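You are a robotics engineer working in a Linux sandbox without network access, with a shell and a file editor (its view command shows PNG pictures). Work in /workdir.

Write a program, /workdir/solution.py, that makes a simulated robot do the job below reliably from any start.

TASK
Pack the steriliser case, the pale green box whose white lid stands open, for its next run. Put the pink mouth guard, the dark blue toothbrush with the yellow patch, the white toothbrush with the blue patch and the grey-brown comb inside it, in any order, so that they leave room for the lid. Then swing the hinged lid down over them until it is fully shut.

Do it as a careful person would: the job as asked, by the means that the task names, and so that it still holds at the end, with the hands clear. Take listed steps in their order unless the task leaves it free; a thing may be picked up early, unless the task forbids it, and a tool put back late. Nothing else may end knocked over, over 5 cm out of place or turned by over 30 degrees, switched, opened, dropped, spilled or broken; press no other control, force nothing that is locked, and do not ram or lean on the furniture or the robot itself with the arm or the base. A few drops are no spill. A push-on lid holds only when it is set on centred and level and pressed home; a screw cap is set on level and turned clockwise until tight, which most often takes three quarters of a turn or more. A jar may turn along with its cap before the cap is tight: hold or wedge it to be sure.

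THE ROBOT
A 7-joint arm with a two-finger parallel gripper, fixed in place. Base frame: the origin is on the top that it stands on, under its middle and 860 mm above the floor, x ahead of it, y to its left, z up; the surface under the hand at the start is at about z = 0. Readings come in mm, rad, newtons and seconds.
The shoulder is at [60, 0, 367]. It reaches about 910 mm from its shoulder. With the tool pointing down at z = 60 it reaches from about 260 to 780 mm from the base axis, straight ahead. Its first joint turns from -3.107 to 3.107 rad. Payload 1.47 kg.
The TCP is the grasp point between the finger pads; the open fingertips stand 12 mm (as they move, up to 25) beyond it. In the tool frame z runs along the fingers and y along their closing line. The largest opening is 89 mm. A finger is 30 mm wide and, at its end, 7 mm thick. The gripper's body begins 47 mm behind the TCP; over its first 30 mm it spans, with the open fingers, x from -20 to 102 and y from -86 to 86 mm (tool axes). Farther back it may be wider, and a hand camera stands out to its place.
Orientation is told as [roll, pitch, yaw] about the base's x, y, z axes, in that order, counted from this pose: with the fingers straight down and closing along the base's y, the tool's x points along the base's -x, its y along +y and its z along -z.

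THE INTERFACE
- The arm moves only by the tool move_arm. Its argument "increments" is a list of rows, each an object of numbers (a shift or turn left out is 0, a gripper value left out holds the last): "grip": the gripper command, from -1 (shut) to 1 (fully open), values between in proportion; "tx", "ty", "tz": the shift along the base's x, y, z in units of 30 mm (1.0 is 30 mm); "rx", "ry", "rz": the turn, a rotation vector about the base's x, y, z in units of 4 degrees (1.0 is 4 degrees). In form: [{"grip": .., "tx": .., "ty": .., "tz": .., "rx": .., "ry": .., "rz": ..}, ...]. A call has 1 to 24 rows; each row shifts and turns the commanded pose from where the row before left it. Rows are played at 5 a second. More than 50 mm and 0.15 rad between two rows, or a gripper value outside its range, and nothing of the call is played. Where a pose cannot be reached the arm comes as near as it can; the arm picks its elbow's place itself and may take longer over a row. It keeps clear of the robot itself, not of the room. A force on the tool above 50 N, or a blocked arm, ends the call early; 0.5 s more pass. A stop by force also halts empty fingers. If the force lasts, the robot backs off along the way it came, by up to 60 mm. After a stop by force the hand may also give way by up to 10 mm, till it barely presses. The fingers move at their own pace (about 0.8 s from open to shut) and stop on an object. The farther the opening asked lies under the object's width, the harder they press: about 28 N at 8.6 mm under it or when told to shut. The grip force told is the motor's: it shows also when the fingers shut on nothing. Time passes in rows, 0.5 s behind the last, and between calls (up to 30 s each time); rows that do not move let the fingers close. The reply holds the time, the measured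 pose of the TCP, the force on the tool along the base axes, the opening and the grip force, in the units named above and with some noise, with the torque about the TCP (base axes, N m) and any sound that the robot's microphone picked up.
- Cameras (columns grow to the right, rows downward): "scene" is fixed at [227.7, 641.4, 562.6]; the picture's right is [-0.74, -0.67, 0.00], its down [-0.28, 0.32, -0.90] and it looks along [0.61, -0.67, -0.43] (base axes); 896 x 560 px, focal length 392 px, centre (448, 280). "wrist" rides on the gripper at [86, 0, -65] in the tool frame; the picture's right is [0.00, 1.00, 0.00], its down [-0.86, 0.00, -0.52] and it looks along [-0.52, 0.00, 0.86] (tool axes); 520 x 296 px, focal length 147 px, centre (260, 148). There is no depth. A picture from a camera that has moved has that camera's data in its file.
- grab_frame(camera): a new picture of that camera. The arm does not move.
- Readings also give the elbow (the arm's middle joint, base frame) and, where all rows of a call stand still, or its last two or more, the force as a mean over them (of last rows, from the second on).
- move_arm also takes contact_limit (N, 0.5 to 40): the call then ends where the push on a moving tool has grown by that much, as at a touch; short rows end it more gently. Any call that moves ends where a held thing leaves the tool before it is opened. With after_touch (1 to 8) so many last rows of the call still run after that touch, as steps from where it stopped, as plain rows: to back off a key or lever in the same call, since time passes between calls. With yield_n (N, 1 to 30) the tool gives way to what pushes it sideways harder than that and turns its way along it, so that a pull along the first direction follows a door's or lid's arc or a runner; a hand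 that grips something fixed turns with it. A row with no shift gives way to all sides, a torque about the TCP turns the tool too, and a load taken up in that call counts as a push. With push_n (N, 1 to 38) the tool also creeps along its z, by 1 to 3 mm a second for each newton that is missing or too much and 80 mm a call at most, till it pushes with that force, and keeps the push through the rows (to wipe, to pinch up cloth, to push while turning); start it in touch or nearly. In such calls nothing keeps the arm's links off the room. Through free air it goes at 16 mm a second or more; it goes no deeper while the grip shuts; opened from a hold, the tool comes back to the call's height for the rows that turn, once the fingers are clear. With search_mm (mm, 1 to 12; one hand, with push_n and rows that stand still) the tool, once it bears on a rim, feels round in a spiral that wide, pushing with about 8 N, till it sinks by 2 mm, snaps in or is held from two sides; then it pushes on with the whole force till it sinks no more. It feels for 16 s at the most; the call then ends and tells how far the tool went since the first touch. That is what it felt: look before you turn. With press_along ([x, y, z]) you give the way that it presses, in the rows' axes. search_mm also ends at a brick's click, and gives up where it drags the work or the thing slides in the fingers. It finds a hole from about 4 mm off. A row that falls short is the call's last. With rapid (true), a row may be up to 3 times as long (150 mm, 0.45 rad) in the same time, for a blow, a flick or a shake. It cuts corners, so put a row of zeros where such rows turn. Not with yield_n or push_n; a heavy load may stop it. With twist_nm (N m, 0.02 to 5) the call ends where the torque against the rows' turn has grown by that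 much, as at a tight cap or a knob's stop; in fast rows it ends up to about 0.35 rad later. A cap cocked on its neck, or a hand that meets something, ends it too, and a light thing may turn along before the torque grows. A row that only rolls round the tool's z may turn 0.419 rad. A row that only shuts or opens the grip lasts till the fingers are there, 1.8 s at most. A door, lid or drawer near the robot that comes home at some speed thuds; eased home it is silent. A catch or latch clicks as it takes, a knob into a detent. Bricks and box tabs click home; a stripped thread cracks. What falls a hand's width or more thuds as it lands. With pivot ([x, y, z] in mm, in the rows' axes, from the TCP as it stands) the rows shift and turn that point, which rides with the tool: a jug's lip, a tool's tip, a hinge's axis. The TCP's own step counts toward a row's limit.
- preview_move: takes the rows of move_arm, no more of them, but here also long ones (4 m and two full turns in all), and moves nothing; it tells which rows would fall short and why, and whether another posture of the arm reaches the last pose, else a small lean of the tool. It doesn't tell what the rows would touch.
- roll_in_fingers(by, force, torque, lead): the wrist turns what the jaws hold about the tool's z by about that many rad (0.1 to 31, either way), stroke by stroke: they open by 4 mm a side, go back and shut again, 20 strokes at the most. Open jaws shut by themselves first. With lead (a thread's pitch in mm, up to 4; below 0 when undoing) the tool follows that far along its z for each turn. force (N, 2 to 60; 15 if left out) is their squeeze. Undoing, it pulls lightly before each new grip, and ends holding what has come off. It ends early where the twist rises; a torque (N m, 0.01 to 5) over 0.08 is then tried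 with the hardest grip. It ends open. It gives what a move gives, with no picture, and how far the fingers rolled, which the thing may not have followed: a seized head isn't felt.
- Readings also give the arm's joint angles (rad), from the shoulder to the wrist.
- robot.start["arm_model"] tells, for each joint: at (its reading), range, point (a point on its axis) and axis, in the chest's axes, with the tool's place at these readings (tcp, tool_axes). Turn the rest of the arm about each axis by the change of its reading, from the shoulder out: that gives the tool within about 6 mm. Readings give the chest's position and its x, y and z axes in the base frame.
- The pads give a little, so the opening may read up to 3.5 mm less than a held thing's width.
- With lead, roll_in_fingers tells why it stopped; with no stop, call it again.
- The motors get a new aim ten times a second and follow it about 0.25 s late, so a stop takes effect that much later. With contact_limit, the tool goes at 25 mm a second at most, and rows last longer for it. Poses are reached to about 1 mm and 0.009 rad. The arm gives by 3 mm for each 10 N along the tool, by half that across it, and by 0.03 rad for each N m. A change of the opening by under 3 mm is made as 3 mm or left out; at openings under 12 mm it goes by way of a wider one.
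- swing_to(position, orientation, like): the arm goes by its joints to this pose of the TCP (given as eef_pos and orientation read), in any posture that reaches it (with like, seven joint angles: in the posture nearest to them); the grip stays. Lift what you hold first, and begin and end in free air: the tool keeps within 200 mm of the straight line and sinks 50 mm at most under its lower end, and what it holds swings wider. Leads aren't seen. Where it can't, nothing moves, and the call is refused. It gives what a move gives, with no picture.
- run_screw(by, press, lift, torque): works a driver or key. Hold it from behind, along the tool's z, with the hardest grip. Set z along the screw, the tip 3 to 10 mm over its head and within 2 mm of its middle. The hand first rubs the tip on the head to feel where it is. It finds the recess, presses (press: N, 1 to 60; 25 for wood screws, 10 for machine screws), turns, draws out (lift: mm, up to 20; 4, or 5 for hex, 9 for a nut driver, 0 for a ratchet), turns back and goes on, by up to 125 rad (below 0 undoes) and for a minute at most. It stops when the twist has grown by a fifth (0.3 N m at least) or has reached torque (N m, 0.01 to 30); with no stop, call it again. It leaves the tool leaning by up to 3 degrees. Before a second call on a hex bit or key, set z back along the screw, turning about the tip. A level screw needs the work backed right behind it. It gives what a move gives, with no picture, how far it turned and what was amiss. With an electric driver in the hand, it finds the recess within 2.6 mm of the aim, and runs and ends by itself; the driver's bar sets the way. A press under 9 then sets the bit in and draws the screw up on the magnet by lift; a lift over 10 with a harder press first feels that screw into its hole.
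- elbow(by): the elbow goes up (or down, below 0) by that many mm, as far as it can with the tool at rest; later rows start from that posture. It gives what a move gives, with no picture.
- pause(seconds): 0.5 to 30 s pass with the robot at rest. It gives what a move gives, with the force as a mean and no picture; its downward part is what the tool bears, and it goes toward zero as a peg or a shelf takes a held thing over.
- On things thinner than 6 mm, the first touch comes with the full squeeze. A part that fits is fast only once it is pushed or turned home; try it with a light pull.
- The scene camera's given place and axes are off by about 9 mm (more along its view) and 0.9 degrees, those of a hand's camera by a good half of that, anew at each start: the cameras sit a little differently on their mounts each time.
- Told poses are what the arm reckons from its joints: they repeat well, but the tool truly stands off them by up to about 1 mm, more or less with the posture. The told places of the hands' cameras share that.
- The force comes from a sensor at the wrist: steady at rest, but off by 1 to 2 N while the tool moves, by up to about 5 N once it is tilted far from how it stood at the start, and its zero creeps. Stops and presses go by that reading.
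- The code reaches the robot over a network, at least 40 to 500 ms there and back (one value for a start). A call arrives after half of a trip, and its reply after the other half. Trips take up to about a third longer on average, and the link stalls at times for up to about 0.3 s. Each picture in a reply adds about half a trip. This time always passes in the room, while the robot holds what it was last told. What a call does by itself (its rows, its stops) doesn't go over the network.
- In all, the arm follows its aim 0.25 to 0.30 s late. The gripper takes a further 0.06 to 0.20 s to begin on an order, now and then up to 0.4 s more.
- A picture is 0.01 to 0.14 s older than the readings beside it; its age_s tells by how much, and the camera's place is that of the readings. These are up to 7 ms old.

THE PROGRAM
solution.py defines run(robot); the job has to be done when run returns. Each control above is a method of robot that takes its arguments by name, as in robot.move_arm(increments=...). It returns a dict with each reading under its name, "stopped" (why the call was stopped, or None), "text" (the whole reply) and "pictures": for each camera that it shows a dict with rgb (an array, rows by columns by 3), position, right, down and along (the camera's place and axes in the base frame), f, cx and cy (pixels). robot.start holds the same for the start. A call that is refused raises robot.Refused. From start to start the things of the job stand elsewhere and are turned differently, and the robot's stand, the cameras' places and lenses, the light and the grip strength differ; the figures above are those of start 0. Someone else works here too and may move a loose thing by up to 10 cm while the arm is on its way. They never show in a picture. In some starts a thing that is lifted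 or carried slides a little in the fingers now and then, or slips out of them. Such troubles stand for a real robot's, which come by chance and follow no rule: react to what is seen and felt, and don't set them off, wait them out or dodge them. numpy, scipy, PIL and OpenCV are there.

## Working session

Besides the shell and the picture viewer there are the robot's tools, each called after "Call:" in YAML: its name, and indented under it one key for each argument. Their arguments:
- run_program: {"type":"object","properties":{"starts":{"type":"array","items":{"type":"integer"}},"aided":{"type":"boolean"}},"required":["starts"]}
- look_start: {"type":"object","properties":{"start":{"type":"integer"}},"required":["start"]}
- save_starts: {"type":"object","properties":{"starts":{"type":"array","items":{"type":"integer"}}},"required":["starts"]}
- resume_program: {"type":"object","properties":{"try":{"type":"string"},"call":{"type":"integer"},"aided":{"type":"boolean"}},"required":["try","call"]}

Start 0 reads:
clock: 0.0
eef_pos: [414.8, -25.5, 348.9]
orientation: [0.0, 0.0, 0.0]
contact_force: [0.0, 0.0, 0.0]
torque: [0.0, 0.0, 0.0]
width: 88.8
grip_force: 0.0
joint angles: [1.306, -0.974, -0.998, 2.306, -0.77, 1.525, -2.51]
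elbow: [43.1, -229.9, 554.9]
chest position: [0.0, 0.2, 367.1]
chest axes: [[1.0, -0.0004, 0.0], [0.0004, 1.0, 0.0], [0.0, 0.0, 1.0]]
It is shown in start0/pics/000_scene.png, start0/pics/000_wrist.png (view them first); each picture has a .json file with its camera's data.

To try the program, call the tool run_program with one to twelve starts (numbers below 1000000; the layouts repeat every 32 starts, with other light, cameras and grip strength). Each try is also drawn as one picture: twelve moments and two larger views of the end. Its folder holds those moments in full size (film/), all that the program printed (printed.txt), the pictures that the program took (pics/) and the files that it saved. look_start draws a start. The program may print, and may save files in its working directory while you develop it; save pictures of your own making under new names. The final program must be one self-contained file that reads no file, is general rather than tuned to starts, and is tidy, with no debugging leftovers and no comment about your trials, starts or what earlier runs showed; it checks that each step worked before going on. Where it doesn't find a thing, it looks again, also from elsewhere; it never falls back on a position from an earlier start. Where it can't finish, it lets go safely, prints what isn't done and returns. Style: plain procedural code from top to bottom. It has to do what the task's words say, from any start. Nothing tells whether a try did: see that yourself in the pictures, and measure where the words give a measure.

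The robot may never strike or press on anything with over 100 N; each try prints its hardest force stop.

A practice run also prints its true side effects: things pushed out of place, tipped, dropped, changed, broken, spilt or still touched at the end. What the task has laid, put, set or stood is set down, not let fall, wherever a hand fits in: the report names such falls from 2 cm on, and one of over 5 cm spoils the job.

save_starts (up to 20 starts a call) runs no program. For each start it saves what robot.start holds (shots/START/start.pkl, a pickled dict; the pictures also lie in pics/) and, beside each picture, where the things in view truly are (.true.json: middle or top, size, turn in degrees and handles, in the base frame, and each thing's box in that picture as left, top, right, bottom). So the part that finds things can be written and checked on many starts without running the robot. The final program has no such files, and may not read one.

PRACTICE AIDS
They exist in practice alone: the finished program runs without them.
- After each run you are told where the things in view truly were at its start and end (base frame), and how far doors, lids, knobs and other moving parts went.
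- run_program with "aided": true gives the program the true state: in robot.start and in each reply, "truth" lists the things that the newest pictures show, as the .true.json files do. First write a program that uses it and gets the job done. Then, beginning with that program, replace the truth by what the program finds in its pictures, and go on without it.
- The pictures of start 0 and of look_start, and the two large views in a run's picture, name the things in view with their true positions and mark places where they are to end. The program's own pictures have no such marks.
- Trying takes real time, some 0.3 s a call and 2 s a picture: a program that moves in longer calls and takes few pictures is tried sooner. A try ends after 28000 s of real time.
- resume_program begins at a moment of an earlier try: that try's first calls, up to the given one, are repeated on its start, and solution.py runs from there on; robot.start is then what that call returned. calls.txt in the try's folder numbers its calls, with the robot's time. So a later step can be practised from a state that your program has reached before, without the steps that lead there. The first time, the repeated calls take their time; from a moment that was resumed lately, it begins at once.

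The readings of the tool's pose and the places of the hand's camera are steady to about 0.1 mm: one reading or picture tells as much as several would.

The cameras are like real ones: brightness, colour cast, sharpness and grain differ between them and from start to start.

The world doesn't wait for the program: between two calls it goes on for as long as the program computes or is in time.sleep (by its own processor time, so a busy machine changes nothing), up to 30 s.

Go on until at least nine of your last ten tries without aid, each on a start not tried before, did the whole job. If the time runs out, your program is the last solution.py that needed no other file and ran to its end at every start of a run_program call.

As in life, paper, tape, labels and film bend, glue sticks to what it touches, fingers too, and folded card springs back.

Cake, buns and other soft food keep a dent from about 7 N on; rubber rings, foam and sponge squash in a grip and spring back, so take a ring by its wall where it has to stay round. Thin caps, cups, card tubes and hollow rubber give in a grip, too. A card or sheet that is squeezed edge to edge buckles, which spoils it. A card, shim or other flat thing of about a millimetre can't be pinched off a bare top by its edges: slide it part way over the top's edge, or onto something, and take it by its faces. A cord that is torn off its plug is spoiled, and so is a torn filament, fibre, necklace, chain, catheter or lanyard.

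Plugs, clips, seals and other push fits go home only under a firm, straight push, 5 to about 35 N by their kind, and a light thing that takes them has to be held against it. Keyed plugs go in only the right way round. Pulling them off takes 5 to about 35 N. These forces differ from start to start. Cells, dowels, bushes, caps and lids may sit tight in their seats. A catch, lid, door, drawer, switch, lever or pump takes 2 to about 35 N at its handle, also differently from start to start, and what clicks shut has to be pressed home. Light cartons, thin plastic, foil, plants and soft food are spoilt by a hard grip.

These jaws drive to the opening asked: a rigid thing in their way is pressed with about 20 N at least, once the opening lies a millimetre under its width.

```bash
cd /workdir; ls -laR . | head -50; cat start0/pics/*.json; nproc; free -g; python3 -c "import numpy, scipy, cv2, PIL; print(numpy.__version__, scipy.__version__, cv2.__version__, PIL.__version__)"; pip list 2>/dev/null
```

```text
.:
total 16
drwxr-xr-x  4 agent agent 4096 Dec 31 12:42 .
drwxr-xr-x 22 root  root  4096 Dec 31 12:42 ..
drwxr-xr-x  2 agent agent 4096 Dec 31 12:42 pics
drwxr-xr-x  3 agent agent 4096 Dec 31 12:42 start0

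./pics:
total 8
drwxr-xr-x 2 agent agent 4096 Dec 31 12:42 .
drwxr-xr-x 4 agent agent 4096 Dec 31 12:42 ..

./start0:
total 12
drwxr-xr-x 3 agent agent 4096 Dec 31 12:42 .
drwxr-xr-x 4 agent agent 4096 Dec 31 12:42 ..
drwxr-xr-x 2 agent agent 4096 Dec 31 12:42 pics

./start0/pics:
total 1048
drwxr-xr-x 2 agent agent   4096 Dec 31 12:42 .
drwxr-xr-x 3 agent agent   4096 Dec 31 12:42 ..
-rw-r--r-- 1 agent agent    194 Jan  1  1970 000_scene.json
-rw-r--r-- 1 agent agent 835538 Jan  1  1970 000_scene.png
-rw-r--r-- 1 agent agent    192 Jan  1  1970 000_wrist.json
-rw-r--r-- 1 agent agent 218435 Jan  1  1970 000_wrist.png
{"position": [227.7, 641.4, 562.6], "right": [-0.7433, -0.6689, 0.0], "down": [-0.285, 0.3166, -0.9047], "along": [0.6052, -0.6725, -0.426], "f": 392.2, "cx": 448.0, "cy": 280.0, "age_s": 0.126}{"position": [328.3, -25.2, 413.3], "right": [0.0013, 1.0, 0.0009], "down": [0.8556, -0.0016, 0.5176], "along": [0.5176, 0.0002, -0.8556], "f": 147.3, "cx": 260.0, "cy": 148.0, "age_s": 0.136}2
               total        used        free      shared  buff/cache   available
Mem:               3           0           3           0           0           3
Swap:              0           0           0
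2.3.5 1.16.1 4.12.0 12.3.0
```

View /workdir/start0/pics/000_scene.png

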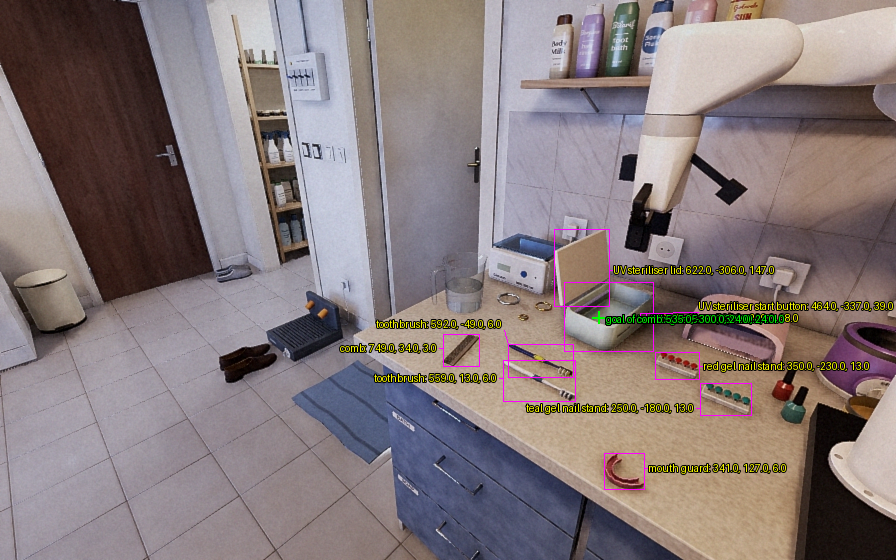

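View /workdir/start0/pics/000_wrist.png

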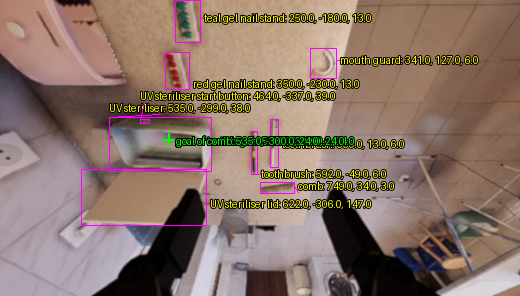

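Call:
save_starts:
  starts: [0,1,2,3,4,5,6,7,8,9,10,11,12,13,14,15]

```text
shots/0: start.pkl, pics/000_scene.true.json, pics/000_wrist.true.json
shots/1: start.pkl, pics/000_scene.true.json, pics/000_wrist.true.json
shots/2: start.pkl, pics/000_scene.true.json, pics/000_wrist.true.json
shots/3: start.pkl, pics/000_scene.true.json, pics/000_wrist.true.json
shots/4: start.pkl, pics/000_scene.true.json, pics/000_wrist.true.json
shots/5: start.pkl, pics/000_scene.true.json, pics/000_wrist.true.json
shots/6: start.pkl, pics/000_scene.true.json, pics/000_wrist.true.json
shots/7: start.pkl, pics/000_scene.true.json, pics/000_wrist.true.json
shots/8: start.pkl, pics/000_scene.true.json, pics/000_wrist.true.json
shots/9: start.pkl, pics/000_scene.true.json, pics/000_wrist.true.json
shots/10: start.pkl, pics/000_scene.true.json, pics/000_wrist.true.json
shots/11: start.pkl, pics/000_scene.true.json, pics/000_wrist.true.json
shots/12: start.pkl, pics/000_scene.true.json, pics/000_wrist.true.json
shots/13: start.pkl, pics/000_scene.true.json, pics/000_wrist.true.json
shots/14: start.pkl, pics/000_scene.true.json, pics/000_wrist.true.json
shots/15: start.pkl, pics/000_scene.true.json, pics/000_wrist.true.json
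```

Call:
save_starts:
  starts: [16,17,18,19,20,21,22,23,24,25,26,27,28,29,30,31]

```text
shots/16: start.pkl, pics/000_scene.true.json, pics/000_wrist.true.json
shots/17: start.pkl, pics/000_scene.true.json, pics/000_wrist.true.json
shots/18: start.pkl, pics/000_scene.true.json, pics/000_wrist.true.json
shots/19: start.pkl, pics/000_scene.true.json, pics/000_wrist.true.json
shots/20: start.pkl, pics/000_scene.true.json, pics/000_wrist.true.json
shots/21: start.pkl, pics/000_scene.true.json, pics/000_wrist.true.json
shots/22: start.pkl, pics/000_scene.true.json, pics/000_wrist.true.json
shots/23: start.pkl, pics/000_scene.true.json, pics/000_wrist.true.json
shots/24: start.pkl, pics/000_scene.true.json, pics/000_wrist.true.json
shots/25: start.pkl, pics/000_scene.true.json, pics/000_wrist.true.json
shots/26: start.pkl, pics/000_scene.true.json, pics/000_wrist.true.json
shots/27: start.pkl, pics/000_scene.true.json, pics/000_wrist.true.json
shots/28: start.pkl, pics/000_scene.true.json, pics/000_wrist.true.json
shots/29: start.pkl, pics/000_scene.true.json, pics/000_wrist.true.json
shots/30: start.pkl, pics/000_scene.true.json, pics/000_wrist.true.json
shots/31: start.pkl, pics/000_scene.true.json, pics/000_wrist.true.json
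```

```bash
cd /workdir; ls . shots shots/0 shots/0/pics; cat shots/0/pics/*scene.true.json
```

```text
.:
pics
shots
start0

shots:
0
1
10
11
12
13
14
15
16
17
18
19
2
20
21
22
23
24
25
26
27
28
29
3
30
31
4
5
6
7
8
9

shots/0:
pics
start.pkl

shots/0/pics:
000_scene.json
000_scene.png
000_scene.true.json
000_wrist.json
000_wrist.png
000_wrist.true.json
{"time_s": 0.0, "things": [{"name": "mouth guard", "centre": [341.0, 127.0, 6.0], "size": [60.0, 42.0, 12.0], "yaw": -28.0, "tilt": 0, "foot_top_z": [0.0, 12.0], "box": [604, 453, 644, 489]}, {"name": "UV steriliser", "centre": [535.0, -299.0, 38.0], "size": [230.0, 130.0, 70.0], "yaw": -96.0, "tilt": 2, "foot_top_z": [0.0, 76.0], "box": [564, 282, 653, 351]}, {"name": "toothbrush", "centre": [592.0, -49.0, 6.0], "size": [12.0, 18.0, 165.0], "yaw": -92.0, "tilt": 90, "foot_top_z": [-1.0, 12.0], "box": [508, 344, 573, 377]}, {"name": "toothbrush", "centre": [559.0, 13.0, 6.0], "size": [12.0, 18.0, 172.0], "yaw": -92.0, "tilt": 90, "foot_top_z": [-1.0, 12.0], "box": [503, 360, 575, 401]}, {"name": "comb", "centre": [749.0, 34.0, 3.0], "size": [130.0, 30.0, 6.0], "yaw": 102.0, "tilt": 0, "foot_top_z": [0.0, 6.0], "box": [443, 334, 479, 366]}, {"name": "UV steriliser lid", "centre": [622.0, -306.0, 147.0], "handles": [[640.0, -306.0, 214.0]], "moves": "turns", "axis": [0.11, 0.99, -0.03], "pivot": [602.0, -306.0, 76.0], "now": 103.5, "shut_open": [0.0, 105.0], "box": [554, 229, 609, 306]}, {"name": "red gel nail stand", "centre": [350.0, -230.0, 13.0], "size": [80.0, 32.0, 26.0], "yaw": 180.0, "tilt": 0, "foot_top_z": [0.0, 26.0], "box": [655, 352, 699, 379]}, {"name": "teal gel nail stand", "centre": [250.0, -180.0, 13.0], "size": [80.0, 32.0, 26.0], "yaw": 180.0, "tilt": 0, "foot_top_z": [0.0, 26.0], "box": [700, 383, 751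, 415]}, {"name": "UV steriliser start button", "centre": [464.0, -337.0, 39.0], "handles": [[461.0, -336.0, 39.0]], "moves": "slides", "axis": [0.99, -0.11, 0.0], "now": -0.0, "shut_open": [0.0, 3.0], "box": [640, 313, 646, 321]}]}
```

```bash
cd /workdir; cat > summ.py <<'E'
import json,glob,pickle
for s in range(32):
    T={}
    L=[]
    for c in ('scene','wrist'):
        for t in json.load(open(f'shots/{s}/pics/000_{c}.true.json'))['things']:
            k=(t['name'],tuple(t['centre']))
            if k not in T: T[k]=t
    st=pickle.load(open(f'shots/{s}/start.pkl','rb'))
    print('==',s,st['eef_pos'],st['orientation'],st['pictures']['scene']['position'],round(st['pictures']['scene']['f']),st['pictures']['wrist']['f'])
    for k,t in sorted(T.items()):
        print('   ',t['name'],t['centre'],t.get('size',''),t.get('yaw',''),t.get('tilt',''),t.get('handles',''),t.get('pivot',''),t.get('axis',''),t.get('now',''))
E
python3 summ.py | head -150; python3 -c "
import pickle
st=pickle.load(open('shots/0/start.pkl','rb'))
for k,v in st.items():
    if k!='pictures': print(k,repr(v))
print({k:(v if k!='rgb' else v.shape) for k,v in st['pictures']['wrist'].items()})
"
```

```text
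== 0 [414.8, -25.5, 348.9] [0.0, 0.0, 0.0] [227.7 641.4 562.6] 392 147.3
    UV steriliser [535.0, -299.0, 38.0] [230.0, 130.0, 70.0] -96.0 2    
    UV steriliser lid [622.0, -306.0, 147.0]    [[640.0, -306.0, 214.0]] [602.0, -306.0, 76.0] [0.11, 0.99, -0.03] 103.5
    UV steriliser start button [464.0, -337.0, 39.0]    [[461.0, -336.0, 39.0]]  [0.99, -0.11, 0.0] -0.0
    comb [749.0, 34.0, 3.0] [130.0, 30.0, 6.0] 102.0 0    
    mouth guard [341.0, 127.0, 6.0] [60.0, 42.0, 12.0] -28.0 0    
    red gel nail stand [350.0, -230.0, 13.0] [80.0, 32.0, 26.0] 180.0 0    
    teal gel nail stand [250.0, -180.0, 13.0] [80.0, 32.0, 26.0] 180.0 0    
    toothbrush [559.0, 13.0, 6.0] [12.0, 18.0, 172.0] -92.0 90    
    toothbrush [592.0, -49.0, 6.0] [12.0, 18.0, 165.0] -92.0 90    
== 1 [367.3, 113.8, 416.9] [0.0, 0.0, 0.0] [224.9 495.2 717.3] 431 147.3
    UV steriliser [457.0, 156.0, 35.0] [230.0, 130.0, 70.0] 131.0 0    
    UV steriliser cord [406.0, 73.0, 10.0]       
    UV steriliser lid [395.0, 101.0, 145.0]    [[385.0, 92.0, 213.0]] [406.0, 111.0, 73.0] [0.66, -0.75, 0.0] 100.1
    UV steriliser plug [421.0, 42.0, 22.0] [36.0, 40.0, 43.0] -134.0 1    
    comb [199.0, 371.0, 3.0] [130.0, 30.0, 6.0] -132.0 0    
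    mouth guard [210.0, 124.0, 6.0] [60.0, 42.0, 12.0] -79.0 0    
    nail lamp start button [438.0, -184.0, 94.0]    [[438.0, -184.0, 97.0]]  [0.0, 0.0, -1.0] -0.0
    red gel nail stand [339.0, 14.0, 13.0] [80.0, 32.0, 26.0] -135.0 0    
    toothbrush [315.0, 334.0, 6.0] [12.0, 18.0, 172.0] -47.0 90    
    toothbrush [383.0, 314.0, 6.0] [12.0, 18.0, 165.0] -47.0 90    
== 2 [372.9, 274.4, 405.6] [0.0, 0.0, 0.0] [ 51.7 493.7 713.3] 355 147.3
    UV steriliser [457.0, 161.0, 38.0] [230.0, 130.0, 70.0] 128.0 2    
    UV steriliser cord [448.0, 86.0, 19.0]       
    UV steriliser lid [387.0, 109.0, 147.0]    [[371.0, 99.0, 214.0]] [404.0, 120.0, 76.0] [0.62, -0.78, 0.03] 104.3
    UV steriliser plug [423.0, 45.0, 22.0] [36.0, 40.0, 43.0] -135.0 3    
    comb [389.0, 565.0, 3.0] [130.0, 30.0, 6.0] -106.0 0    
    mouth guard [238.0, 387.0, 6.0] [60.0, 42.0, 12.0] -29.0 0    
    toothbrush [315.0, 334.0, 6.0] [12.0, 18.0, 172.0] -47.0 90    
    toothbrush [383.0, 314.0, 6.0] [12.0, 18.0, 165.0] -47.0 90    
== 3 [342.6, 311.4, 444.1] [0.0, 0.0, 0.002] [222.5 639.6 561.1] 389 147.3
    UV steriliser [491.0, 138.0, 35.0] [230.0, 130.0, 70.0] 129.0 0    
    UV steriliser lid [427.0, 86.0, 145.0]    [[417.0, 78.0, 213.0]] [439.0, 96.0, 73.0] [0.63, -0.78, 0.0] 100.1
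    comb [130.0, 310.0, 3.0] [130.0, 30.0, 6.0] -132.0 0    
    mouth guard [252.0, 179.0, 6.0] [60.0, 42.0, 12.0] -67.0 0    
    toothbrush [315.0, 334.0, 6.0] [12.0, 18.0, 172.0] -47.0 90    
    toothbrush [383.0, 314.0, 6.0] [12.0, 18.0, 165.0] -47.0 90    
== 4 [356.3, -57.3, 422.4] [0.0, 0.0, 0.0] [227.4 492.2 561.1] 437 147.3
    UV steriliser [474.0, -206.0, 35.0] [230.0, 130.0, 70.0] -117.0 0    
    UV steriliser lid [547.0, -244.0, 145.0]    [[559.0, -250.0, 213.0]] [533.0, -237.0, 73.0] [0.46, 0.89, 0.0] 100.1
    UV steriliser start button [394.0, -216.0, 35.0]    [[391.0, -214.0, 35.0]]  [0.89, -0.46, 0.0] -0.0
    comb [654.0, 53.0, 3.0] [130.0, 30.0, 6.0] 5.0 0    
    mouth guard [264.0, 92.0, 6.0] [60.0, 42.0, 12.0] 153.0 0    
    toothbrush [459.0, 13.0, 6.0] [12.0, 18.0, 172.0] -92.0 90    
    toothbrush [492.0, -49.0, 6.0] [12.0, 18.0, 165.0] -92.0 90    
== 5 [458.5, -138.1, 406.4] [-0.002, 0.0, 0.004] [406.5 490.2 563.1] 346 147.3
    UV steriliser [191.0, -505.0, 35.0] [230.0, 130.0, 70.0] -140.0 0    
    UV steriliser lid [245.0, -568.0, 145.0]    [[253.0, -578.0, 213.0]] [234.0, -556.0, 73.0] [0.76, 0.65, 0.0] 100.1
    comb [611.0, -481.0, 3.0] [130.0, 30.0, 6.0] -114.0 0    
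    mouth guard [226.0, -191.0, 6.0] [60.0, 42.0, 12.0] 60.0 0    
    toothbrush [384.0, -454.0, 6.0] [12.0, 18.0, 165.0] -137.0 90    
    toothbrush [405.0, -386.0, 6.0] [12.0, 18.0, 172.0] -137.0 90    
== 6 [270.5, -375.4, 416.8] [0.0, 0.0, 0.0] [223.6 490.1 720.8] 450 147.3
    UV steriliser [396.0, -274.0, 38.0] [230.0, 130.0, 70.0] 70.0 1    
    UV steriliser cord [355.0, -341.0, 19.0]       
    UV steriliser lid [318.0, -243.0, 148.0]    [[306.0, -236.0, 216.0]] [333.0, -250.0, 76.0] [-0.34, -0.94, 0.02] 100.7
    UV steriliser plug [350.0, -466.0, 22.0] [36.0, 40.0, 43.0] -180.0 3    
    comb [585.0, 90.0, 3.0] [130.0, 30.0, 6.0] -145.0 0    
    face wash bottle [30.0, -550.0, 659.0] [64.0, 51.0, 138.0] -180.0 0    
    foot bath bottle [560.0, -550.0, 681.0] [64.0, 38.0, 182.0] -173.0 0    
    make-up remover bottle [390.0, -550.0, 674.0] [64.0, 38.0, 167.0] -180.0 0    
    mouth guard [191.0, -79.0, 6.0] [60.0, 42.0, 12.0] 174.0 0    
    nail lamp [130.0, -438.0, 46.0] [190.0, 136.0, 92.0] -180.0 0    
    nail lamp plug [80.0, -614.0, 130.0] [36.0, 40.0, 43.0] -180.0 90    
    nail lamp start button [130.0, -440.0, 94.0]    [[130.0, -440.0, 97.0]]  [0.0, 0.0, -1.0] -0.0
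    sonic fluid bottle [475.0, -550.0, 666.0] [64.0, 38.0, 152.0] 173.0 0    
    sun lotion bottle [305.0, -550.0, 681.0] [64.0, 38.0, 182.0] -173.0 0    
    toothbrush [409.0, 14.0, 6.0] [12.0, 18.0, 172.0] -92.0 90    
    toothbrush [443.0, -49.0, 6.0] [12.0, 18.0, 165.0] -92.0 90    
== 7 [360.4, -268.5, 442.4] [0.002, 0.002, 0.002] [  53.9 -642.9  718.2] 339 147.3
    UV steriliser [121.0, -487.0, 35.0] [230.0, 130.0, 70.0] 87.0 0    
    UV steriliser lid [38.0, -483.0, 145.0]    [[25.0, -483.0, 213.0]] [54.0, -484.0, 73.0] [-0.05, -1.0, 0.0] 100.1
    comb [389.0, -199.0, 3.0] [130.0, 30.0, 6.0] -31.0 0    
    mouth guard [97.0, -187.0, 6.0] [60.0, 42.0, 12.0] 20.0 0    
    toothbrush [314.0, -383.0, 6.0] [12.0, 18.0, 165.0] -137.0 90    
    toothbrush [334.0, -315.0, 6.0] [12.0, 18.0, 172.0] -137.0 90    
== 8 [372.5, 120.6, 383.6] [0.0, 0.0, 0.0] [ 56.5 641.6 561. ] 395 147.3
    UV steriliser [462.0, 112.0, 35.0] [230.0, 130.0, 70.0] 145.0 0    
    UV steriliser cord [476.0, -3.0, 18.0]       
    UV steriliser lid [414.0, 45.0, 145.0]    [[406.0, 34.0, 213.0]] [423.0, 58.0, 73.0] [0.82, -0.58, 0.0] 100.1
    UV steriliser start button [464.0, 193.0, 35.0]    [[465.0, 196.0, 35.0]]  [-0.58, -0.82, 0.0] -0.0
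    brass hoop [594.0, 198.0, 3.0] [50.0, 43.0, 6.0] -135.0 0    
    comb [394.0, 537.0, 3.0] [130.0, 30.0, 6.0] 41.0 0    
    gold ring [537.0, 269.0, 3.0] [29.0, 25.0, 6.0] -135.0 0    
    mouth guard [286.0, 383.0, 6.0] [60.0, 42.0, 12.0] -154.0 0    
    nail lamp start button [403.0, -219.0, 94.0]    [[403.0, -219.0, 97.0]]  [0.0, 0.0, -1.0] -0.0
    red gel nail stand [304.0, -21.0, 13.0] [80.0, 32.0, 26.0] -135.0 0    
    toothbrush [280.0, 299.0, 6.0] [12.0, 18.0, 172.0] -47.0 90    
    toothbrush [348.0, 278.0, 6.0] [12.0, 18.0, 165.0] -47.0 90    
== 9 [231.1, 452.2, 418.6] [0.0, 0.0, 0.0] [395.5 643.9 717.8] 338 147.3
    UV steriliser [469.0, 179.0, 35.0] [230.0, 130.0, 70.0] 164.0 0    
    UV steriliser lid [446.0, 98.0, 145.0]    [[442.0, 85.0, 213.0]] [451.0, 114.0, 73.0] [0.96, -0.28, 0.0] 100.7
    comb [367.0, 463.0, 3.0] [130.0, 30.0, 6.0] 59.0 0    
    mouth guard [177.0, 355.0, 6.0] [60.0, 42.0, 12.0] 71.0 0    
    toothbrush [315.0, 334.0, 6.0] [12.0, 18.0, 172.0] -47.0 90    
    toothbrush [383.0, 314.0, 6.0] [12.0, 18.0, 165.0] -47.0 90    
== 10 [377.3, 363.9, 397.7] [0.0, 0.0, 0.0] [398.3 641.5 558.7] 322 147.3
    UV steriliser [409.0, 192.0, 35.0] [230.0, 130.0, 70.0] -127.0 0    
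    UV steriliser lid [474.0, 142.0, 145.0]    [[485.0, 134.0, 213.0]] [462.0, 152.0, 73.0] [0.61, 0.8, 0.0] 100.0
    UV steriliser start button [328.0, 197.0, 35.0]    [[326.0, 199.0, 35.0]]  [0.8, -0.61, 0.0] -0.0
    comb [426.0, 515.0, 3.0] [130.0, 30.0, 6.0] 88.0 0    
    gold ring [573.0, 304.0, 3.0] [29.0, 25.0, 6.0] -135.0 0    
    mouth guard [236.0, 219.0, 6.0] [60.0, 42.0, 12.0] -36.0 0    
    toothbrush [315.0, 334.0, 6.0] [12.0, 18.0, 172.0] -47.0 90    
    toothbrush [383.0, 314.0, 6.0] [12.0, 18.0, 165.0] -47.0 90    
    water jug [643.0, 474.0, 73.0] [173.0, 120.0, 145.0] 115.0 0 [[609.0, 547.0, 80.0]]   
== 11 [282.7, -224.6, 379.5] [0.0, 0.002, -0.002] [ 56.6 641.1 561.6] 416 147.3
    UV steriliser [472.0, -302.0, 39.0] [230.0, 130.0, 70.0] -85.0 2    
    UV steriliser lid [557.0, -291.0, 148.0]    [[573.0, -288.0, 216.0]] [538.0, -295.0, 77.0] [-0.08, 1.0, -0.03] 102.4
    comb [702.0, 8.0, 3.0] [130.0, 30.0, 6.0] -91.0 0    
    face wash bottle [130.0, -550.0, 659.0] [64.0, 51.0, 138.0] 180.0 0    
    mouth guard [267.0, 84.0, 6.0] [60.0, 42.0, 12.0] -34.0 0    
    nail lamp [230.0, -438.0, 46.0] [190.0, 136.0, 92.0] 180.0 0    
    nail lamp start button [230.0, -440.0, 94.0]    [[230.0, -440.0, 97.0]]  [0.0, 0.0, -1.0] -0.0
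    nail polish bottle [100.0, -210.0, 36.0] [29.0, 29.0, 72.0] -160.0 0    
    nail polish bottle [120.0, -270.0, 36.0] [29.0, 29.0, 72.0] 180.0 0    
    red gel nail stand [300.0, -230.0, 13.0] [80.0, 32.0, 26.0] 180.0 0    
    teal gel nail stand [200.0, -180.0, 13.0] [80.0, 32.0, 26.0] 180.0 0    
    toothbrush [509.0, 13.0, 6.0] [12.0, 18.0, 172.0] -92.0 90    
    toothbrush [542.0, -49.0, 6.0] [12.0, 18.0, 165.0] -92.0 90    
    wax tin [0.0, -220.0, 35.0] [86.0, 86.0, 70.0] 180.0 0    
== 12 [470.0, 41.5, 349.9] [0.002, 0.0, -0.002] [218.5 642.1 718.1] 423 147.3
    UV steriliser [458.0, 109.0, 38.0] [230.0, 130.0, 70.0] 127.0 2    
    UV steriliser cord [446.0, 34.0, 19.0]       
    UV steriliser lid [387.0, 58.0, 147.0]    [[372.0, 49.0, 214.0]] [404.0, 69.0, 76.0] [0.61, -0.8, 0.03] 103.7
    UV steriliser start button [484.0, 185.0, 37.0]    [[486.0, 187.0, 37.0]]  [-0.8, -0.61, 0.0] -0.0
    brass hoop [629.0, 233.0, 3.0] [50.0, 43.0, 6.0] -135.0 0    
    comb [361.0, 463.0, 3.0] [130.0, 30.0, 6.0] -42.0 0    
    gold ring [573.0, 304.0, 3.0] [29.0, 25.0, 6.0] -135.0 0    
    mouth guard [258.0, 164.0, 6.0] [60.0, 42.0, 12.0] -173.0 0    
    nail lamp [437.0, -182.0, 46.0] [190.0, 136.0, 92.0] -135.0 0    
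    nail lamp plug [526.0, -342.0, 130.0] [36.0, 40.0, 43.0] -135.0 90    
    nail lamp start button [438.0, -184.0, 94.0]    [[438.0, -184.0, 97.0]]  [0.0, 0.0, -1.0] -0.0
    nail polish bottle [240.0, -141.0, 36.0] [29.0, 29.0, 72.0] -135.0 0    
    red gel nail stand [339.0, 14.0, 13.0] [80.0, 32.0, 26.0] -135.0 0    
    teal gel nail stand [233.0, -21.0, 13.0] [80.0, 32.0, 26.0] -135.0 0    
    toothbrush [315.0, 334.0, 6.0] [12.0, 18.0, 172.0] -47.0 90    
    toothbrush [383.0, 314.0, 6.0] [12.0, 18.0, 165.0] -47.0 90    
== 13 [382.9, 84.4, 381.1] [0.0, 0.0, 0.0] [ 49.3 488.7 562.1] 429 147.3
    UV steriliser [551.0, -322.0, 35.0] [230.0, 130.0, 70.0] 170.0 0    
    UV steriliser lid [536.0, -403.0, 145.0]    [[534.0, -416.0, 213.0]] [539.0, -388.0, 73.0] [0.98, -0.18, 0.0] 100.1
    comb [451.0, 94.0, 3.0] [130.0, 30.0, 6.0] 14.0 0    
    mouth guard [269.0, -27.0, 6.0] [60.0, 42.0, 12.0] 19.0 0    
    toothbrush [559.0, 14.0, 6.0] [12.0, 18.0, 172.0] -92.0 90    
    toothbrush [593.0, -49.0, 6.0] [12.0, 18.0, 165.0] -92.0 90    
== 14 [457.1, -74.6, 388.4] [0.0, 0.0, 0.0] [406.2 641.4 561. ] 408 147.3
    UV steriliser [562.0, -221.0, 35.0] [230.0, 130.0, 70.0] -172.0 0    
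    UV steriliser lid [574.0, -303.0, 145.0]    [[575.0, -316.0, 213.0]] [571.0, -288.0, 73.0] [0.99, 0.14, 0.0] 100.0
    UV steriliser start button [508.0, -161.0, 35.0]    [[508.0, -158.0, 35.0]]  [0.14, -0.99, 0.0] -0.0
    comb [419.0, 80.0, 3.0] [130.0, 30.0, 6.0] -22.0 0    
stopped None
text 'clock: 0.0\neef_pos: [414.8, -25.5, 348.9]\norientation: [0.0, 0.0, 0.0]\ncontact_force: [0.0, 0.0, 0.0]\ntorque: [0.0, 0.0, 0.0]\nwidth: 88.8\ngrip_force: 0.0\njoint angles: [1.306, -0.974, -0.998, 2.306, -0.77, 1.525, -2.51]\nelbow: [43.1, -229.9, 554.9]\nchest position: [0.0, 0.2, 367.1]\nchest axes: [[1.0, -0.0004, 0.0], [0.0004, 1.0, 0.0], [0.0, 0.0, 1.0]]'
clock 0.0
eef_pos [414.8, -25.5, 348.9]
orientation [0.0, 0.0, 0.0]
contact_force [0.0, 0.0, 0.0]
torque [0.0, 0.0, 0.0]
width 88.8
grip_force 0.0
joint angles [1.306, -0.974, -0.998, 2.306, -0.77, 1.525, -2.51]
elbow [43.1, -229.9, 554.9]
chest position [0.0, 0.2, 367.1]
chest axes [[1.0, -0.0004, 0.0], [0.0004, 1.0, 0.0], [0.0, 0.0, 1.0]]
arm_model {'at': [1.30498, -0.97442, -0.9978, 2.30558, -0.76986, 1.52629, -2.51031], 'range': [[-3.05433, 3.05433], [-2.02458, 2.05949], [-3.05433, 3.05433], [-0.05236, 3.15905], [-3.05433, 3.05433], [-1.65806, 3.10669], [-3.05433, 3.05433]], 'point': [[60.0, 0.0, 0.0], [60.0, 0.0, 0.0], [-3.7, -233.9, 164.6], [43.1, -230.1, 188.1], [353.1, -70.3, 228.8], [353.1, -70.3, 228.8], [414.6, -25.4, 131.8]], 'axis': [[0.0, 0.0, 1.0], [-0.9649, 0.2626, 0.0], [-0.2173, -0.7984, 0.5616], [-0.3992, 0.5977, 0.6953], [0.8066, 0.5895, -0.0437], [-0.5901, 0.8073, -0.0002], [0.0008, 0.0003, -1.0]], 'slides': [False, False, False, False, False, False, False], 'tcp': [414.7, -25.4, -18.0], 'tool_axes': [[-1.0, 0.0, -0.0008], [0.0, 1.0, 0.0003], [0.0008, 0.0003, -1.0]]}
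{'position': array([328.3, -25.2, 413.3]), 'right': array([1.3e-03, 1.0e+00, 9.0e-04]), 'down': array([ 0.8556, -0.0016,  0.5176]), 'along': array([ 5.176e-01,  2.000e-04, -8.556e-01]), 'f': 147.3, 'cx': 260.0, 'cy': 148.0, 'age_s': 0.136, 'rgb': (296, 520, 3)}Traceback (most recent call last):
  File "/workdir/summ.py", line 10, in <module>
    print('==',s,st['eef_pos'],st['orientation'],st['pictures']['scene']['position'],round(st['pictures']['scene']['f']),st['pictures']['wrist']['f'])
    ~~~~~^^^^^^^^^^^^^^^^^^^^^^^^^^^^^^^^^^^^^^^^^^^^^^^^^^^^^^^^^^^^^^^^^^^^^^^^^^^^^^^^^^^^^^^^^^^^^^^^^^^^^^^^^^^^^^^^^^^^^^^^^^^^^^^^^^^^^^^^^^^^^
BrokenPipeError: [Errno 32] Broken pipe
```

View /workdir/shots/0/pics/000_scene.png

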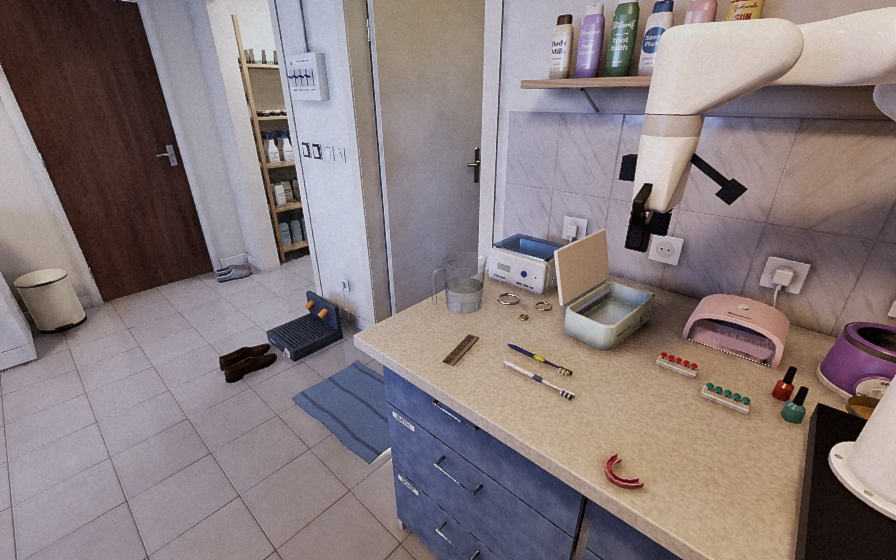

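```bash
cd /workdir; cat > summ.py <<'E'
import json,glob,pickle,math
for s in range(32):
    T={}
    for c in ('scene','wrist'):
        for t in json.load(open(f'shots/{s}/pics/000_{c}.true.json'))['things']:
            n=t['name']
            if n=='toothbrush': n+=str(int(t['size'][2]))
            T.setdefault(n,t); T[n].setdefault('in',''); T[n]['in']+=c[0]
    st=pickle.load(open(f'shots/{s}/start.pkl','rb'))
    o=f'{s:2d}'
    for n in ('UV steriliser','comb','mouth guard','toothbrush172','toothbrush165'):
        t=T.get(n)
        if t is None: o+=' | none'; continue
        c=t['centre']
        o+=f" | {c[0]:4.0f} {c[1]:4.0f} r{math.hypot(c[0],c[1]):3.0f} y{t['yaw']:4.0f} {t['in']:2s}"
        if n=='UV steriliser': o+=f" t{t['tilt']} lid {T['UV steriliser lid']['now']}"
    print(o)
E
python3 summ.py
cat > mont.py <<'E'
import sys
from PIL import Image,ImageDraw
def mont(files,out,cols=3,w=600):
    ims=[Image.open(f).convert('RGB') for f in files]
    h=int(w*ims[0].size[1]/ims[0].size[0])
    rows=(len(ims)+cols-1)//cols
    M=Image.new('RGB',(cols*w,rows*h))
    for i,(im,f) in enumerate(zip(ims,files)):
        im=im.resize((w,h),Image.LANCZOS); ImageDraw.Draw(im).text((3,3),f[-34:],fill=(255,255,0))
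        M.paste(im,((i%cols)*w,(i//cols)*h))
    M.save(out)
if __name__=='__main__':
    mont(sys.argv[4:],sys.argv[1],int(sys.argv[2]),int(sys.argv[3]))
E
mkdir -p v; python3 mont.py v/a.jpg 3 660 $(for s in 1 2 3 4 5 6 7 8 9 10 11 12; do echo shots/$s/pics/000_scene.png; done)
```

```text
 0 |  535 -299 r613 y -96 sw t2 lid 103.5 |  749   34 r750 y 102 sw |  341  127 r364 y -28 sw |  559   13 r559 y -92 sw |  592  -49 r594 y -92 sw
 1 |  457  156 r483 y 131 sw t0 lid 100.1 |  199  371 r421 y-132 sw |  210  124 r244 y -79 sw |  315  334 r459 y -47 sw |  383  314 r495 y -47 sw
 2 |  457  161 r485 y 128 sw t2 lid 104.3 |  389  565 r686 y-106 sw |  238  387 r454 y -29 sw |  315  334 r459 y -47 sw |  383  314 r495 y -47 sw
 3 |  491  138 r510 y 129 sw t0 lid 100.1 |  130  310 r336 y-132 sw |  252  179 r309 y -67 sw |  315  334 r459 y -47 sw |  383  314 r495 y -47 sw
 4 |  474 -206 r517 y-117 sw t0 lid 100.1 |  654   53 r656 y   5 sw |  264   92 r280 y 153 sw |  459   13 r459 y -92 sw |  492  -49 r494 y -92 sw
 5 |  191 -505 r540 y-140 sw t0 lid 100.1 |  611 -481 r778 y-114 sw |  226 -191 r296 y  60 sw |  405 -386 r559 y-137 sw |  384 -454 r595 y-137 sw
 6 |  396 -274 r482 y  70 sw t1 lid 100.7 |  585   90 r592 y-145 sw |  191  -79 r207 y 174 sw |  409   14 r409 y -92 sw |  443  -49 r446 y -92 sw
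 7 |  121 -487 r502 y  87 sw t0 lid 100.1 |  389 -199 r437 y -31 sw |   97 -187 r211 y  20 sw |  334 -315 r459 y-137 sw |  314 -383 r495 y-137 sw
 8 |  462  112 r475 y 145 sw t0 lid 100.1 |  394  537 r666 y  41 sw |  286  383 r478 y-154 sw |  280  299 r410 y -47 sw |  348  278 r445 y -47 sw
 9 |  469  179 r502 y 164 sw t0 lid 100.7 |  367  463 r591 y  59 sw |  177  355 r397 y  71 sw |  315  334 r459 y -47 sw |  383  314 r495 y -47 sw
10 |  409  192 r452 y-127 sw t0 lid 100.0 |  426  515 r668 y  88 sw |  236  219 r322 y -36 sw |  315  334 r459 y -47 sw |  383  314 r495 y -47 sw
11 |  472 -302 r560 y -85 sw t2 lid 102.4 |  702    8 r702 y -91 sw |  267   84 r280 y -34 sw |  509   13 r509 y -92 sw |  542  -49 r544 y -92 sw
12 |  458  109 r471 y 127 sw t2 lid 103.7 |  361  463 r587 y -42 sw |  258  164 r306 y-173 sw |  315  334 r459 y -47 sw |  383  314 r495 y -47 sw
13 |  551 -322 r638 y 170 sw t0 lid 100.1 |  451   94 r461 y  14 sw |  269  -27 r270 y  19 sw |  559   14 r559 y -92 sw |  593  -49 r595 y -92 sw
14 |  562 -221 r604 y-172 sw t0 lid 100.0 |  419   80 r427 y -22 sw |  315  -22 r316 y  69 sw |  559   13 r559 y -92 sw |  592  -49 r594 y -92 sw
15 |  539 -349 r642 y 179 sw t0 lid 100.1 |  505   95 r514 y  -4 sw |  261  -26 r262 y 134 sw |  559   14 r559 y -92 sw |  593  -49 r595 y -92 sw
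16 |  481   69 r486 y 126 sw t3 lid 98.5 |  492  347 r602 y-139 sw |  208  327 r388 y 110 sw |  315  334 r459 y -47 sw |  383  314 r495 y -47 sw
17 |  481  156 r506 y-135 sw t0 lid 100.1 |  494  346 r603 y  34 sw |  301  177 r349 y  74 sw |  315  334 r459 y -47 sw |  383  314 r495 y -47 sw
18 |  469 -274 r543 y -86 sw t0 lid 100.1 |  372  117 r390 y  14 sw |  255   42 r258 y  73 sw |  459   13 r459 y -92 sw |  492  -49 r494 y -92 sw
19 |  530  132 r546 y 144 sw t0 lid 100.1 |  218  367 r427 y -65 sw |  227  226 r320 y 156 sw |  315  334 r459 y -47 sw |  383  314 r495 y -47 sw
20 |  475   88 r483 y-113 sw t0 lid 100.0 |  389  512 r643 y 175 sw |  136  260 r293 y 175 sw |  280  299 r410 y -47 sw |  348  278 r445 y -47 sw
21 |  542   90 r549 y-135 sw t0 lid 100.1 |  157  318 r355 y 111 sw |  526  236 r577 y  56 sw |  315  334 r459 y -47 sw |  383  314 r495 y -47 sw
22 |  513  102 r523 y-165 sw t0 lid 100.1 |  157  293 r332 y -59 sw |  304  200 r364 y 113 sw |  315  334 r459 y -47 sw |  383  314 r495 y -47 sw
23 |  508  119 r522 y  91 sw t0 lid 100.2 |  359  461 r584 y  52 sw |  279   75 r289 y  28 sw |  315  334 r459 y -47 sw |  383  314 r495 y -47 sw
24 |  481  156 r506 y-135 sw t0 lid 100.1 |  449  558 r716 y 139 sw |  186  203 r275 y  46 sw |  315  334 r459 y -47 sw |  383  314 r495 y -47 sw
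25 |   77 -485 r491 y-131 sw t1 lid 103.0 |  468 -337 r577 y -47 sw |  209  -58 r217 y  -8 sw |  334 -315 r459 y-137 sw |  314 -383 r495 y-137 sw
26 |  520 -193 r555 y -97 sw t0 lid 100.1 |  444  127 r462 y -42 sw |  285   15 r285 y  16 sw |  559   14 r559 y -92 sw |  593  -49 r595 y -92 sw
27 |  479  134 r497 y-129 sw t0 lid 100.1 |  441  596 r741 y 122 sw |  106  288 r307 y  67 sw |  315  334 r459 y -47 sw |  383  314 r495 y -47 sw
28 |  493  134 r511 y -84 sw t0 lid 100.0 |  517  412 r661 y 123 sw |  355  494 r608 y  25 sw |  315  334 r459 y -47 sw |  383  314 r495 y -47 sw
29 |  485  120 r500 y 120 sw t0 lid 100.0 |  376  444 r582 y  75 sw |  230  103 r252 y 138 sw |  280  299 r410 y -47 sw |  348  278 r445 y -47 sw
30 |  177 -438 r472 y 113 sw t0 lid 100.1 |  475 -322 r574 y  33 sw |  128 -168 r211 y  51 sw |  334 -315 r459 y-137 sw |  314 -383 r495 y-137 sw
31 |  426 -161 r455 y-172 sw t0 lid 100.1 |  622   98 r630 y-141 sw |  235   90 r252 y  40 sw |  459   13 r459 y -92 sw |  492  -49 r494 y -92 sw
```

View /workdir/v/a.jpg

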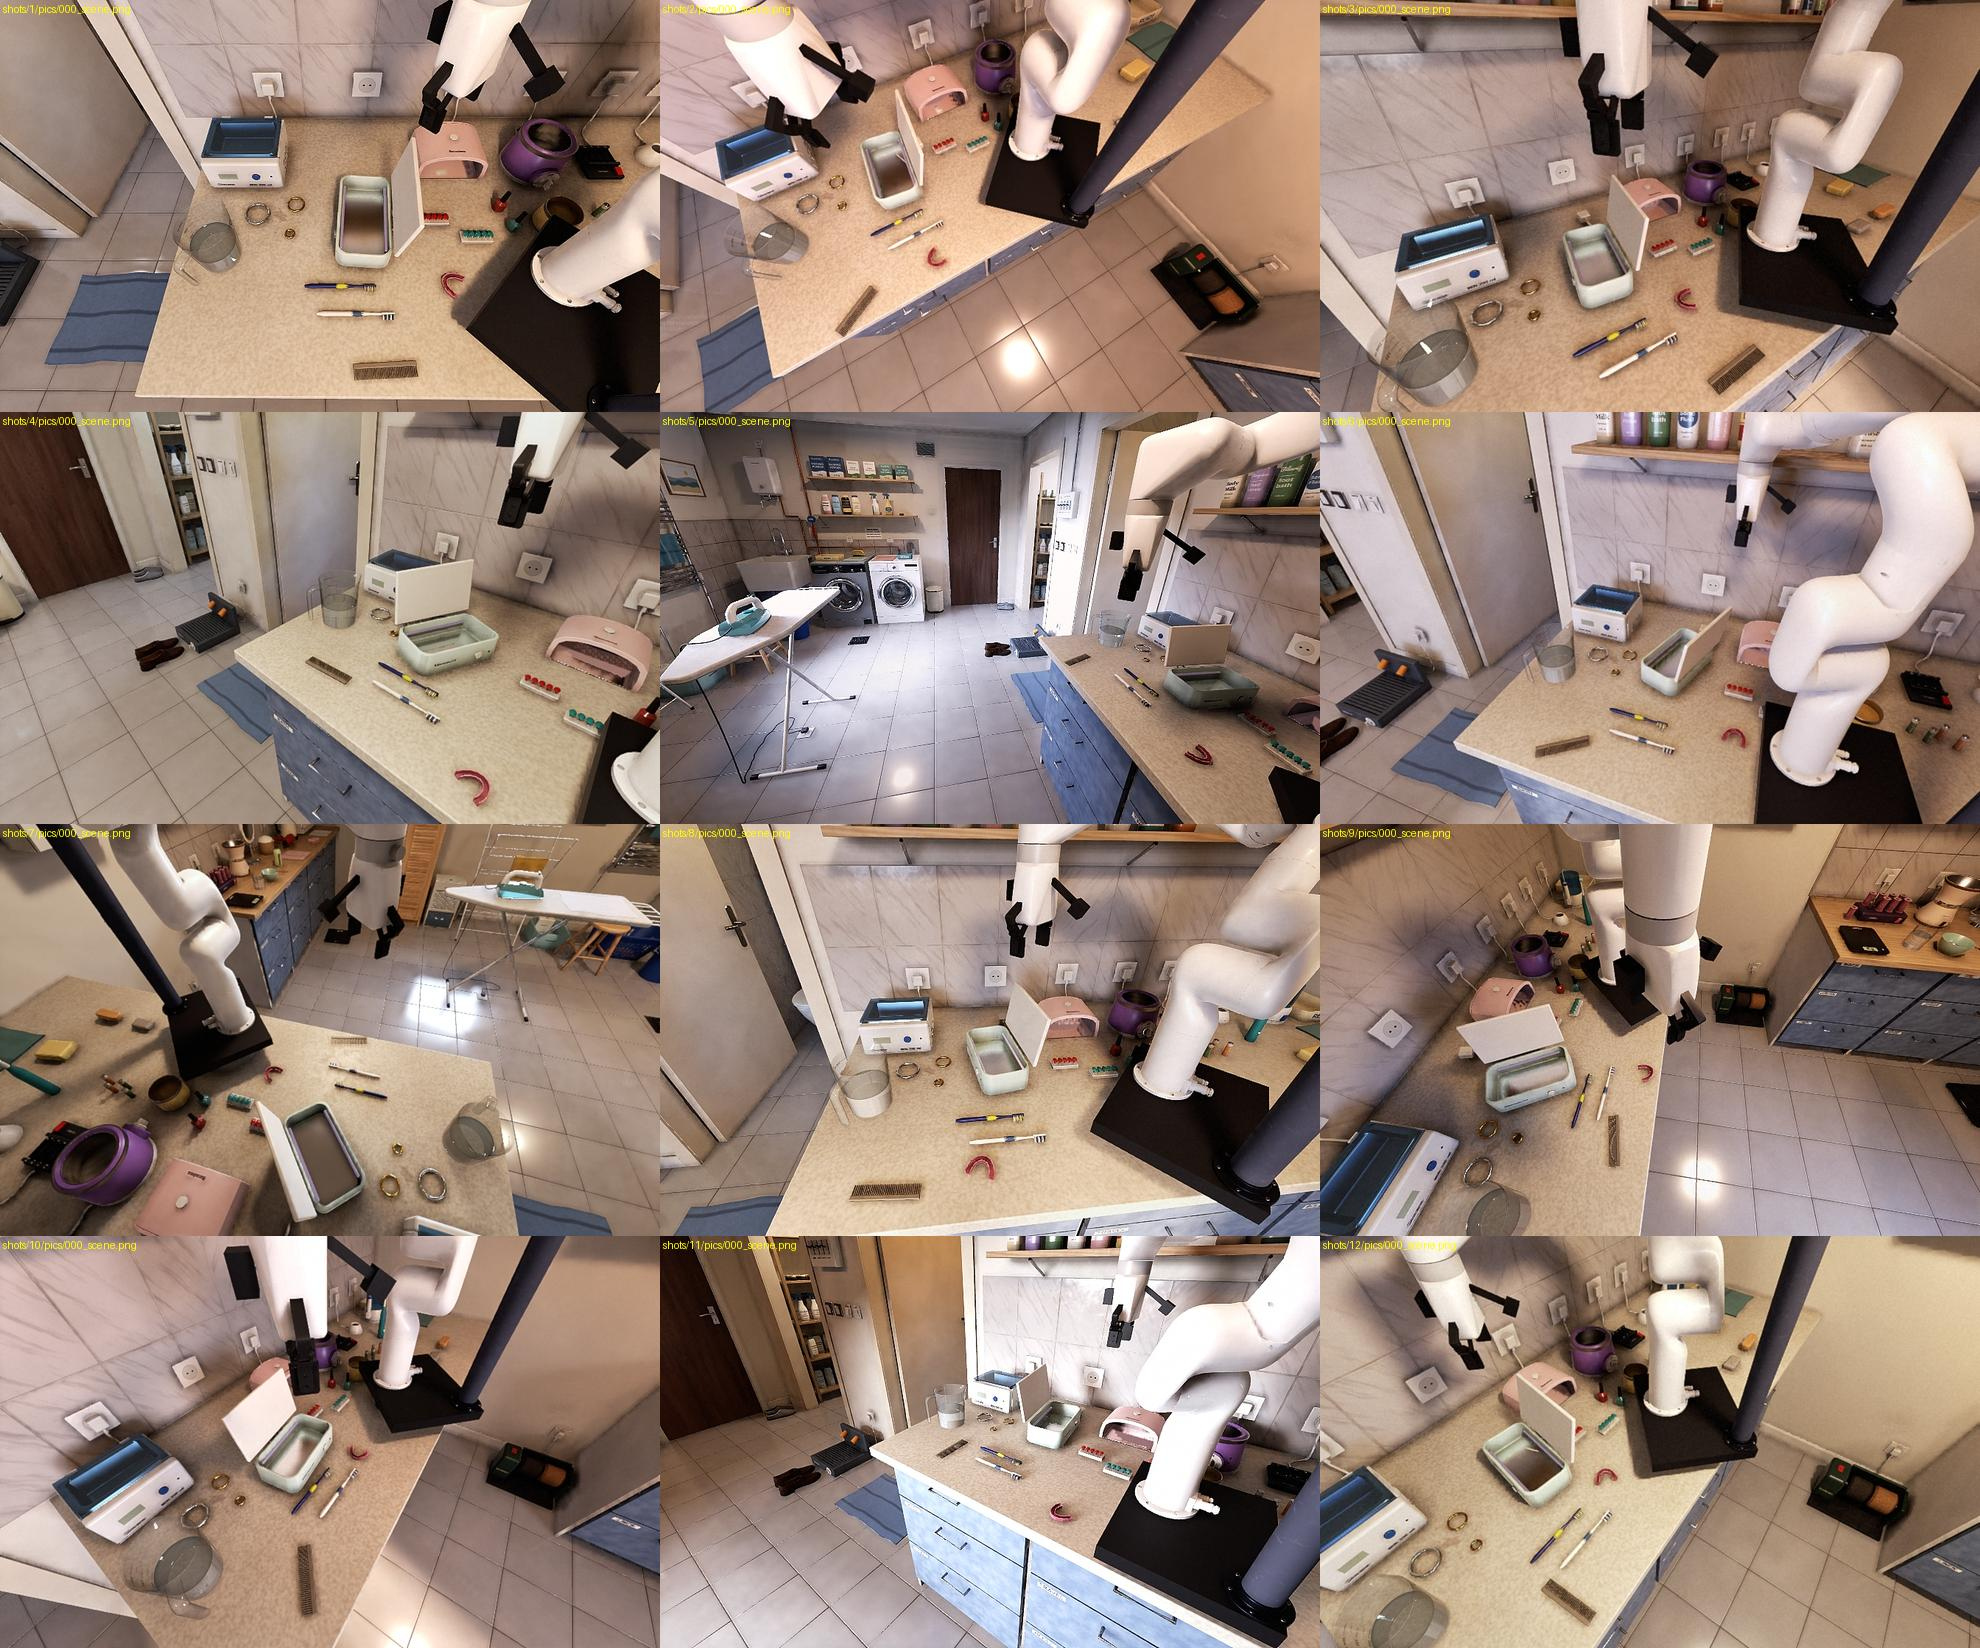

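```bash
cd /workdir; cat > crops.py <<'E'
import json,sys
from PIL import Image,ImageDraw
def crop(s,names,pad,size):
    T=[t for t in json.load(open(f'shots/{s}/pics/000_scene.true.json'))['things'] if t['name'] in names]
    im=Image.open(f'shots/{s}/pics/000_scene.png').convert('RGB')
    l=min(t['box'][0] for t in T);u=min(t['box'][1] for t in T);r=max(t['box'][2] for t in T);b=max(t['box'][3] for t in T)
    cx,cy=(l+r)/2,(u+b)/2;h=max(r-l,b-u)/2+pad
    c=im.crop((int(cx-h),int(cy-h),int(cx+h),int(cy+h))).resize((size,size),Image.BICUBIC)
    ImageDraw.Draw(c).text((2,2),str(s),fill=(255,255,0))
    return c
S=[1,3,4,7,8,9,10,12,17,21,24,28]
M=Image.new('RGB',(4*460,3*460))
for i,s in enumerate(S): M.paste(crop(s,['UV steriliser','UV steriliser lid'],10,460),(i%4*460,i//4*460))
M.save('v/a.jpg',quality=90)
E
python3 crops.py
```

```text
(no output)
```

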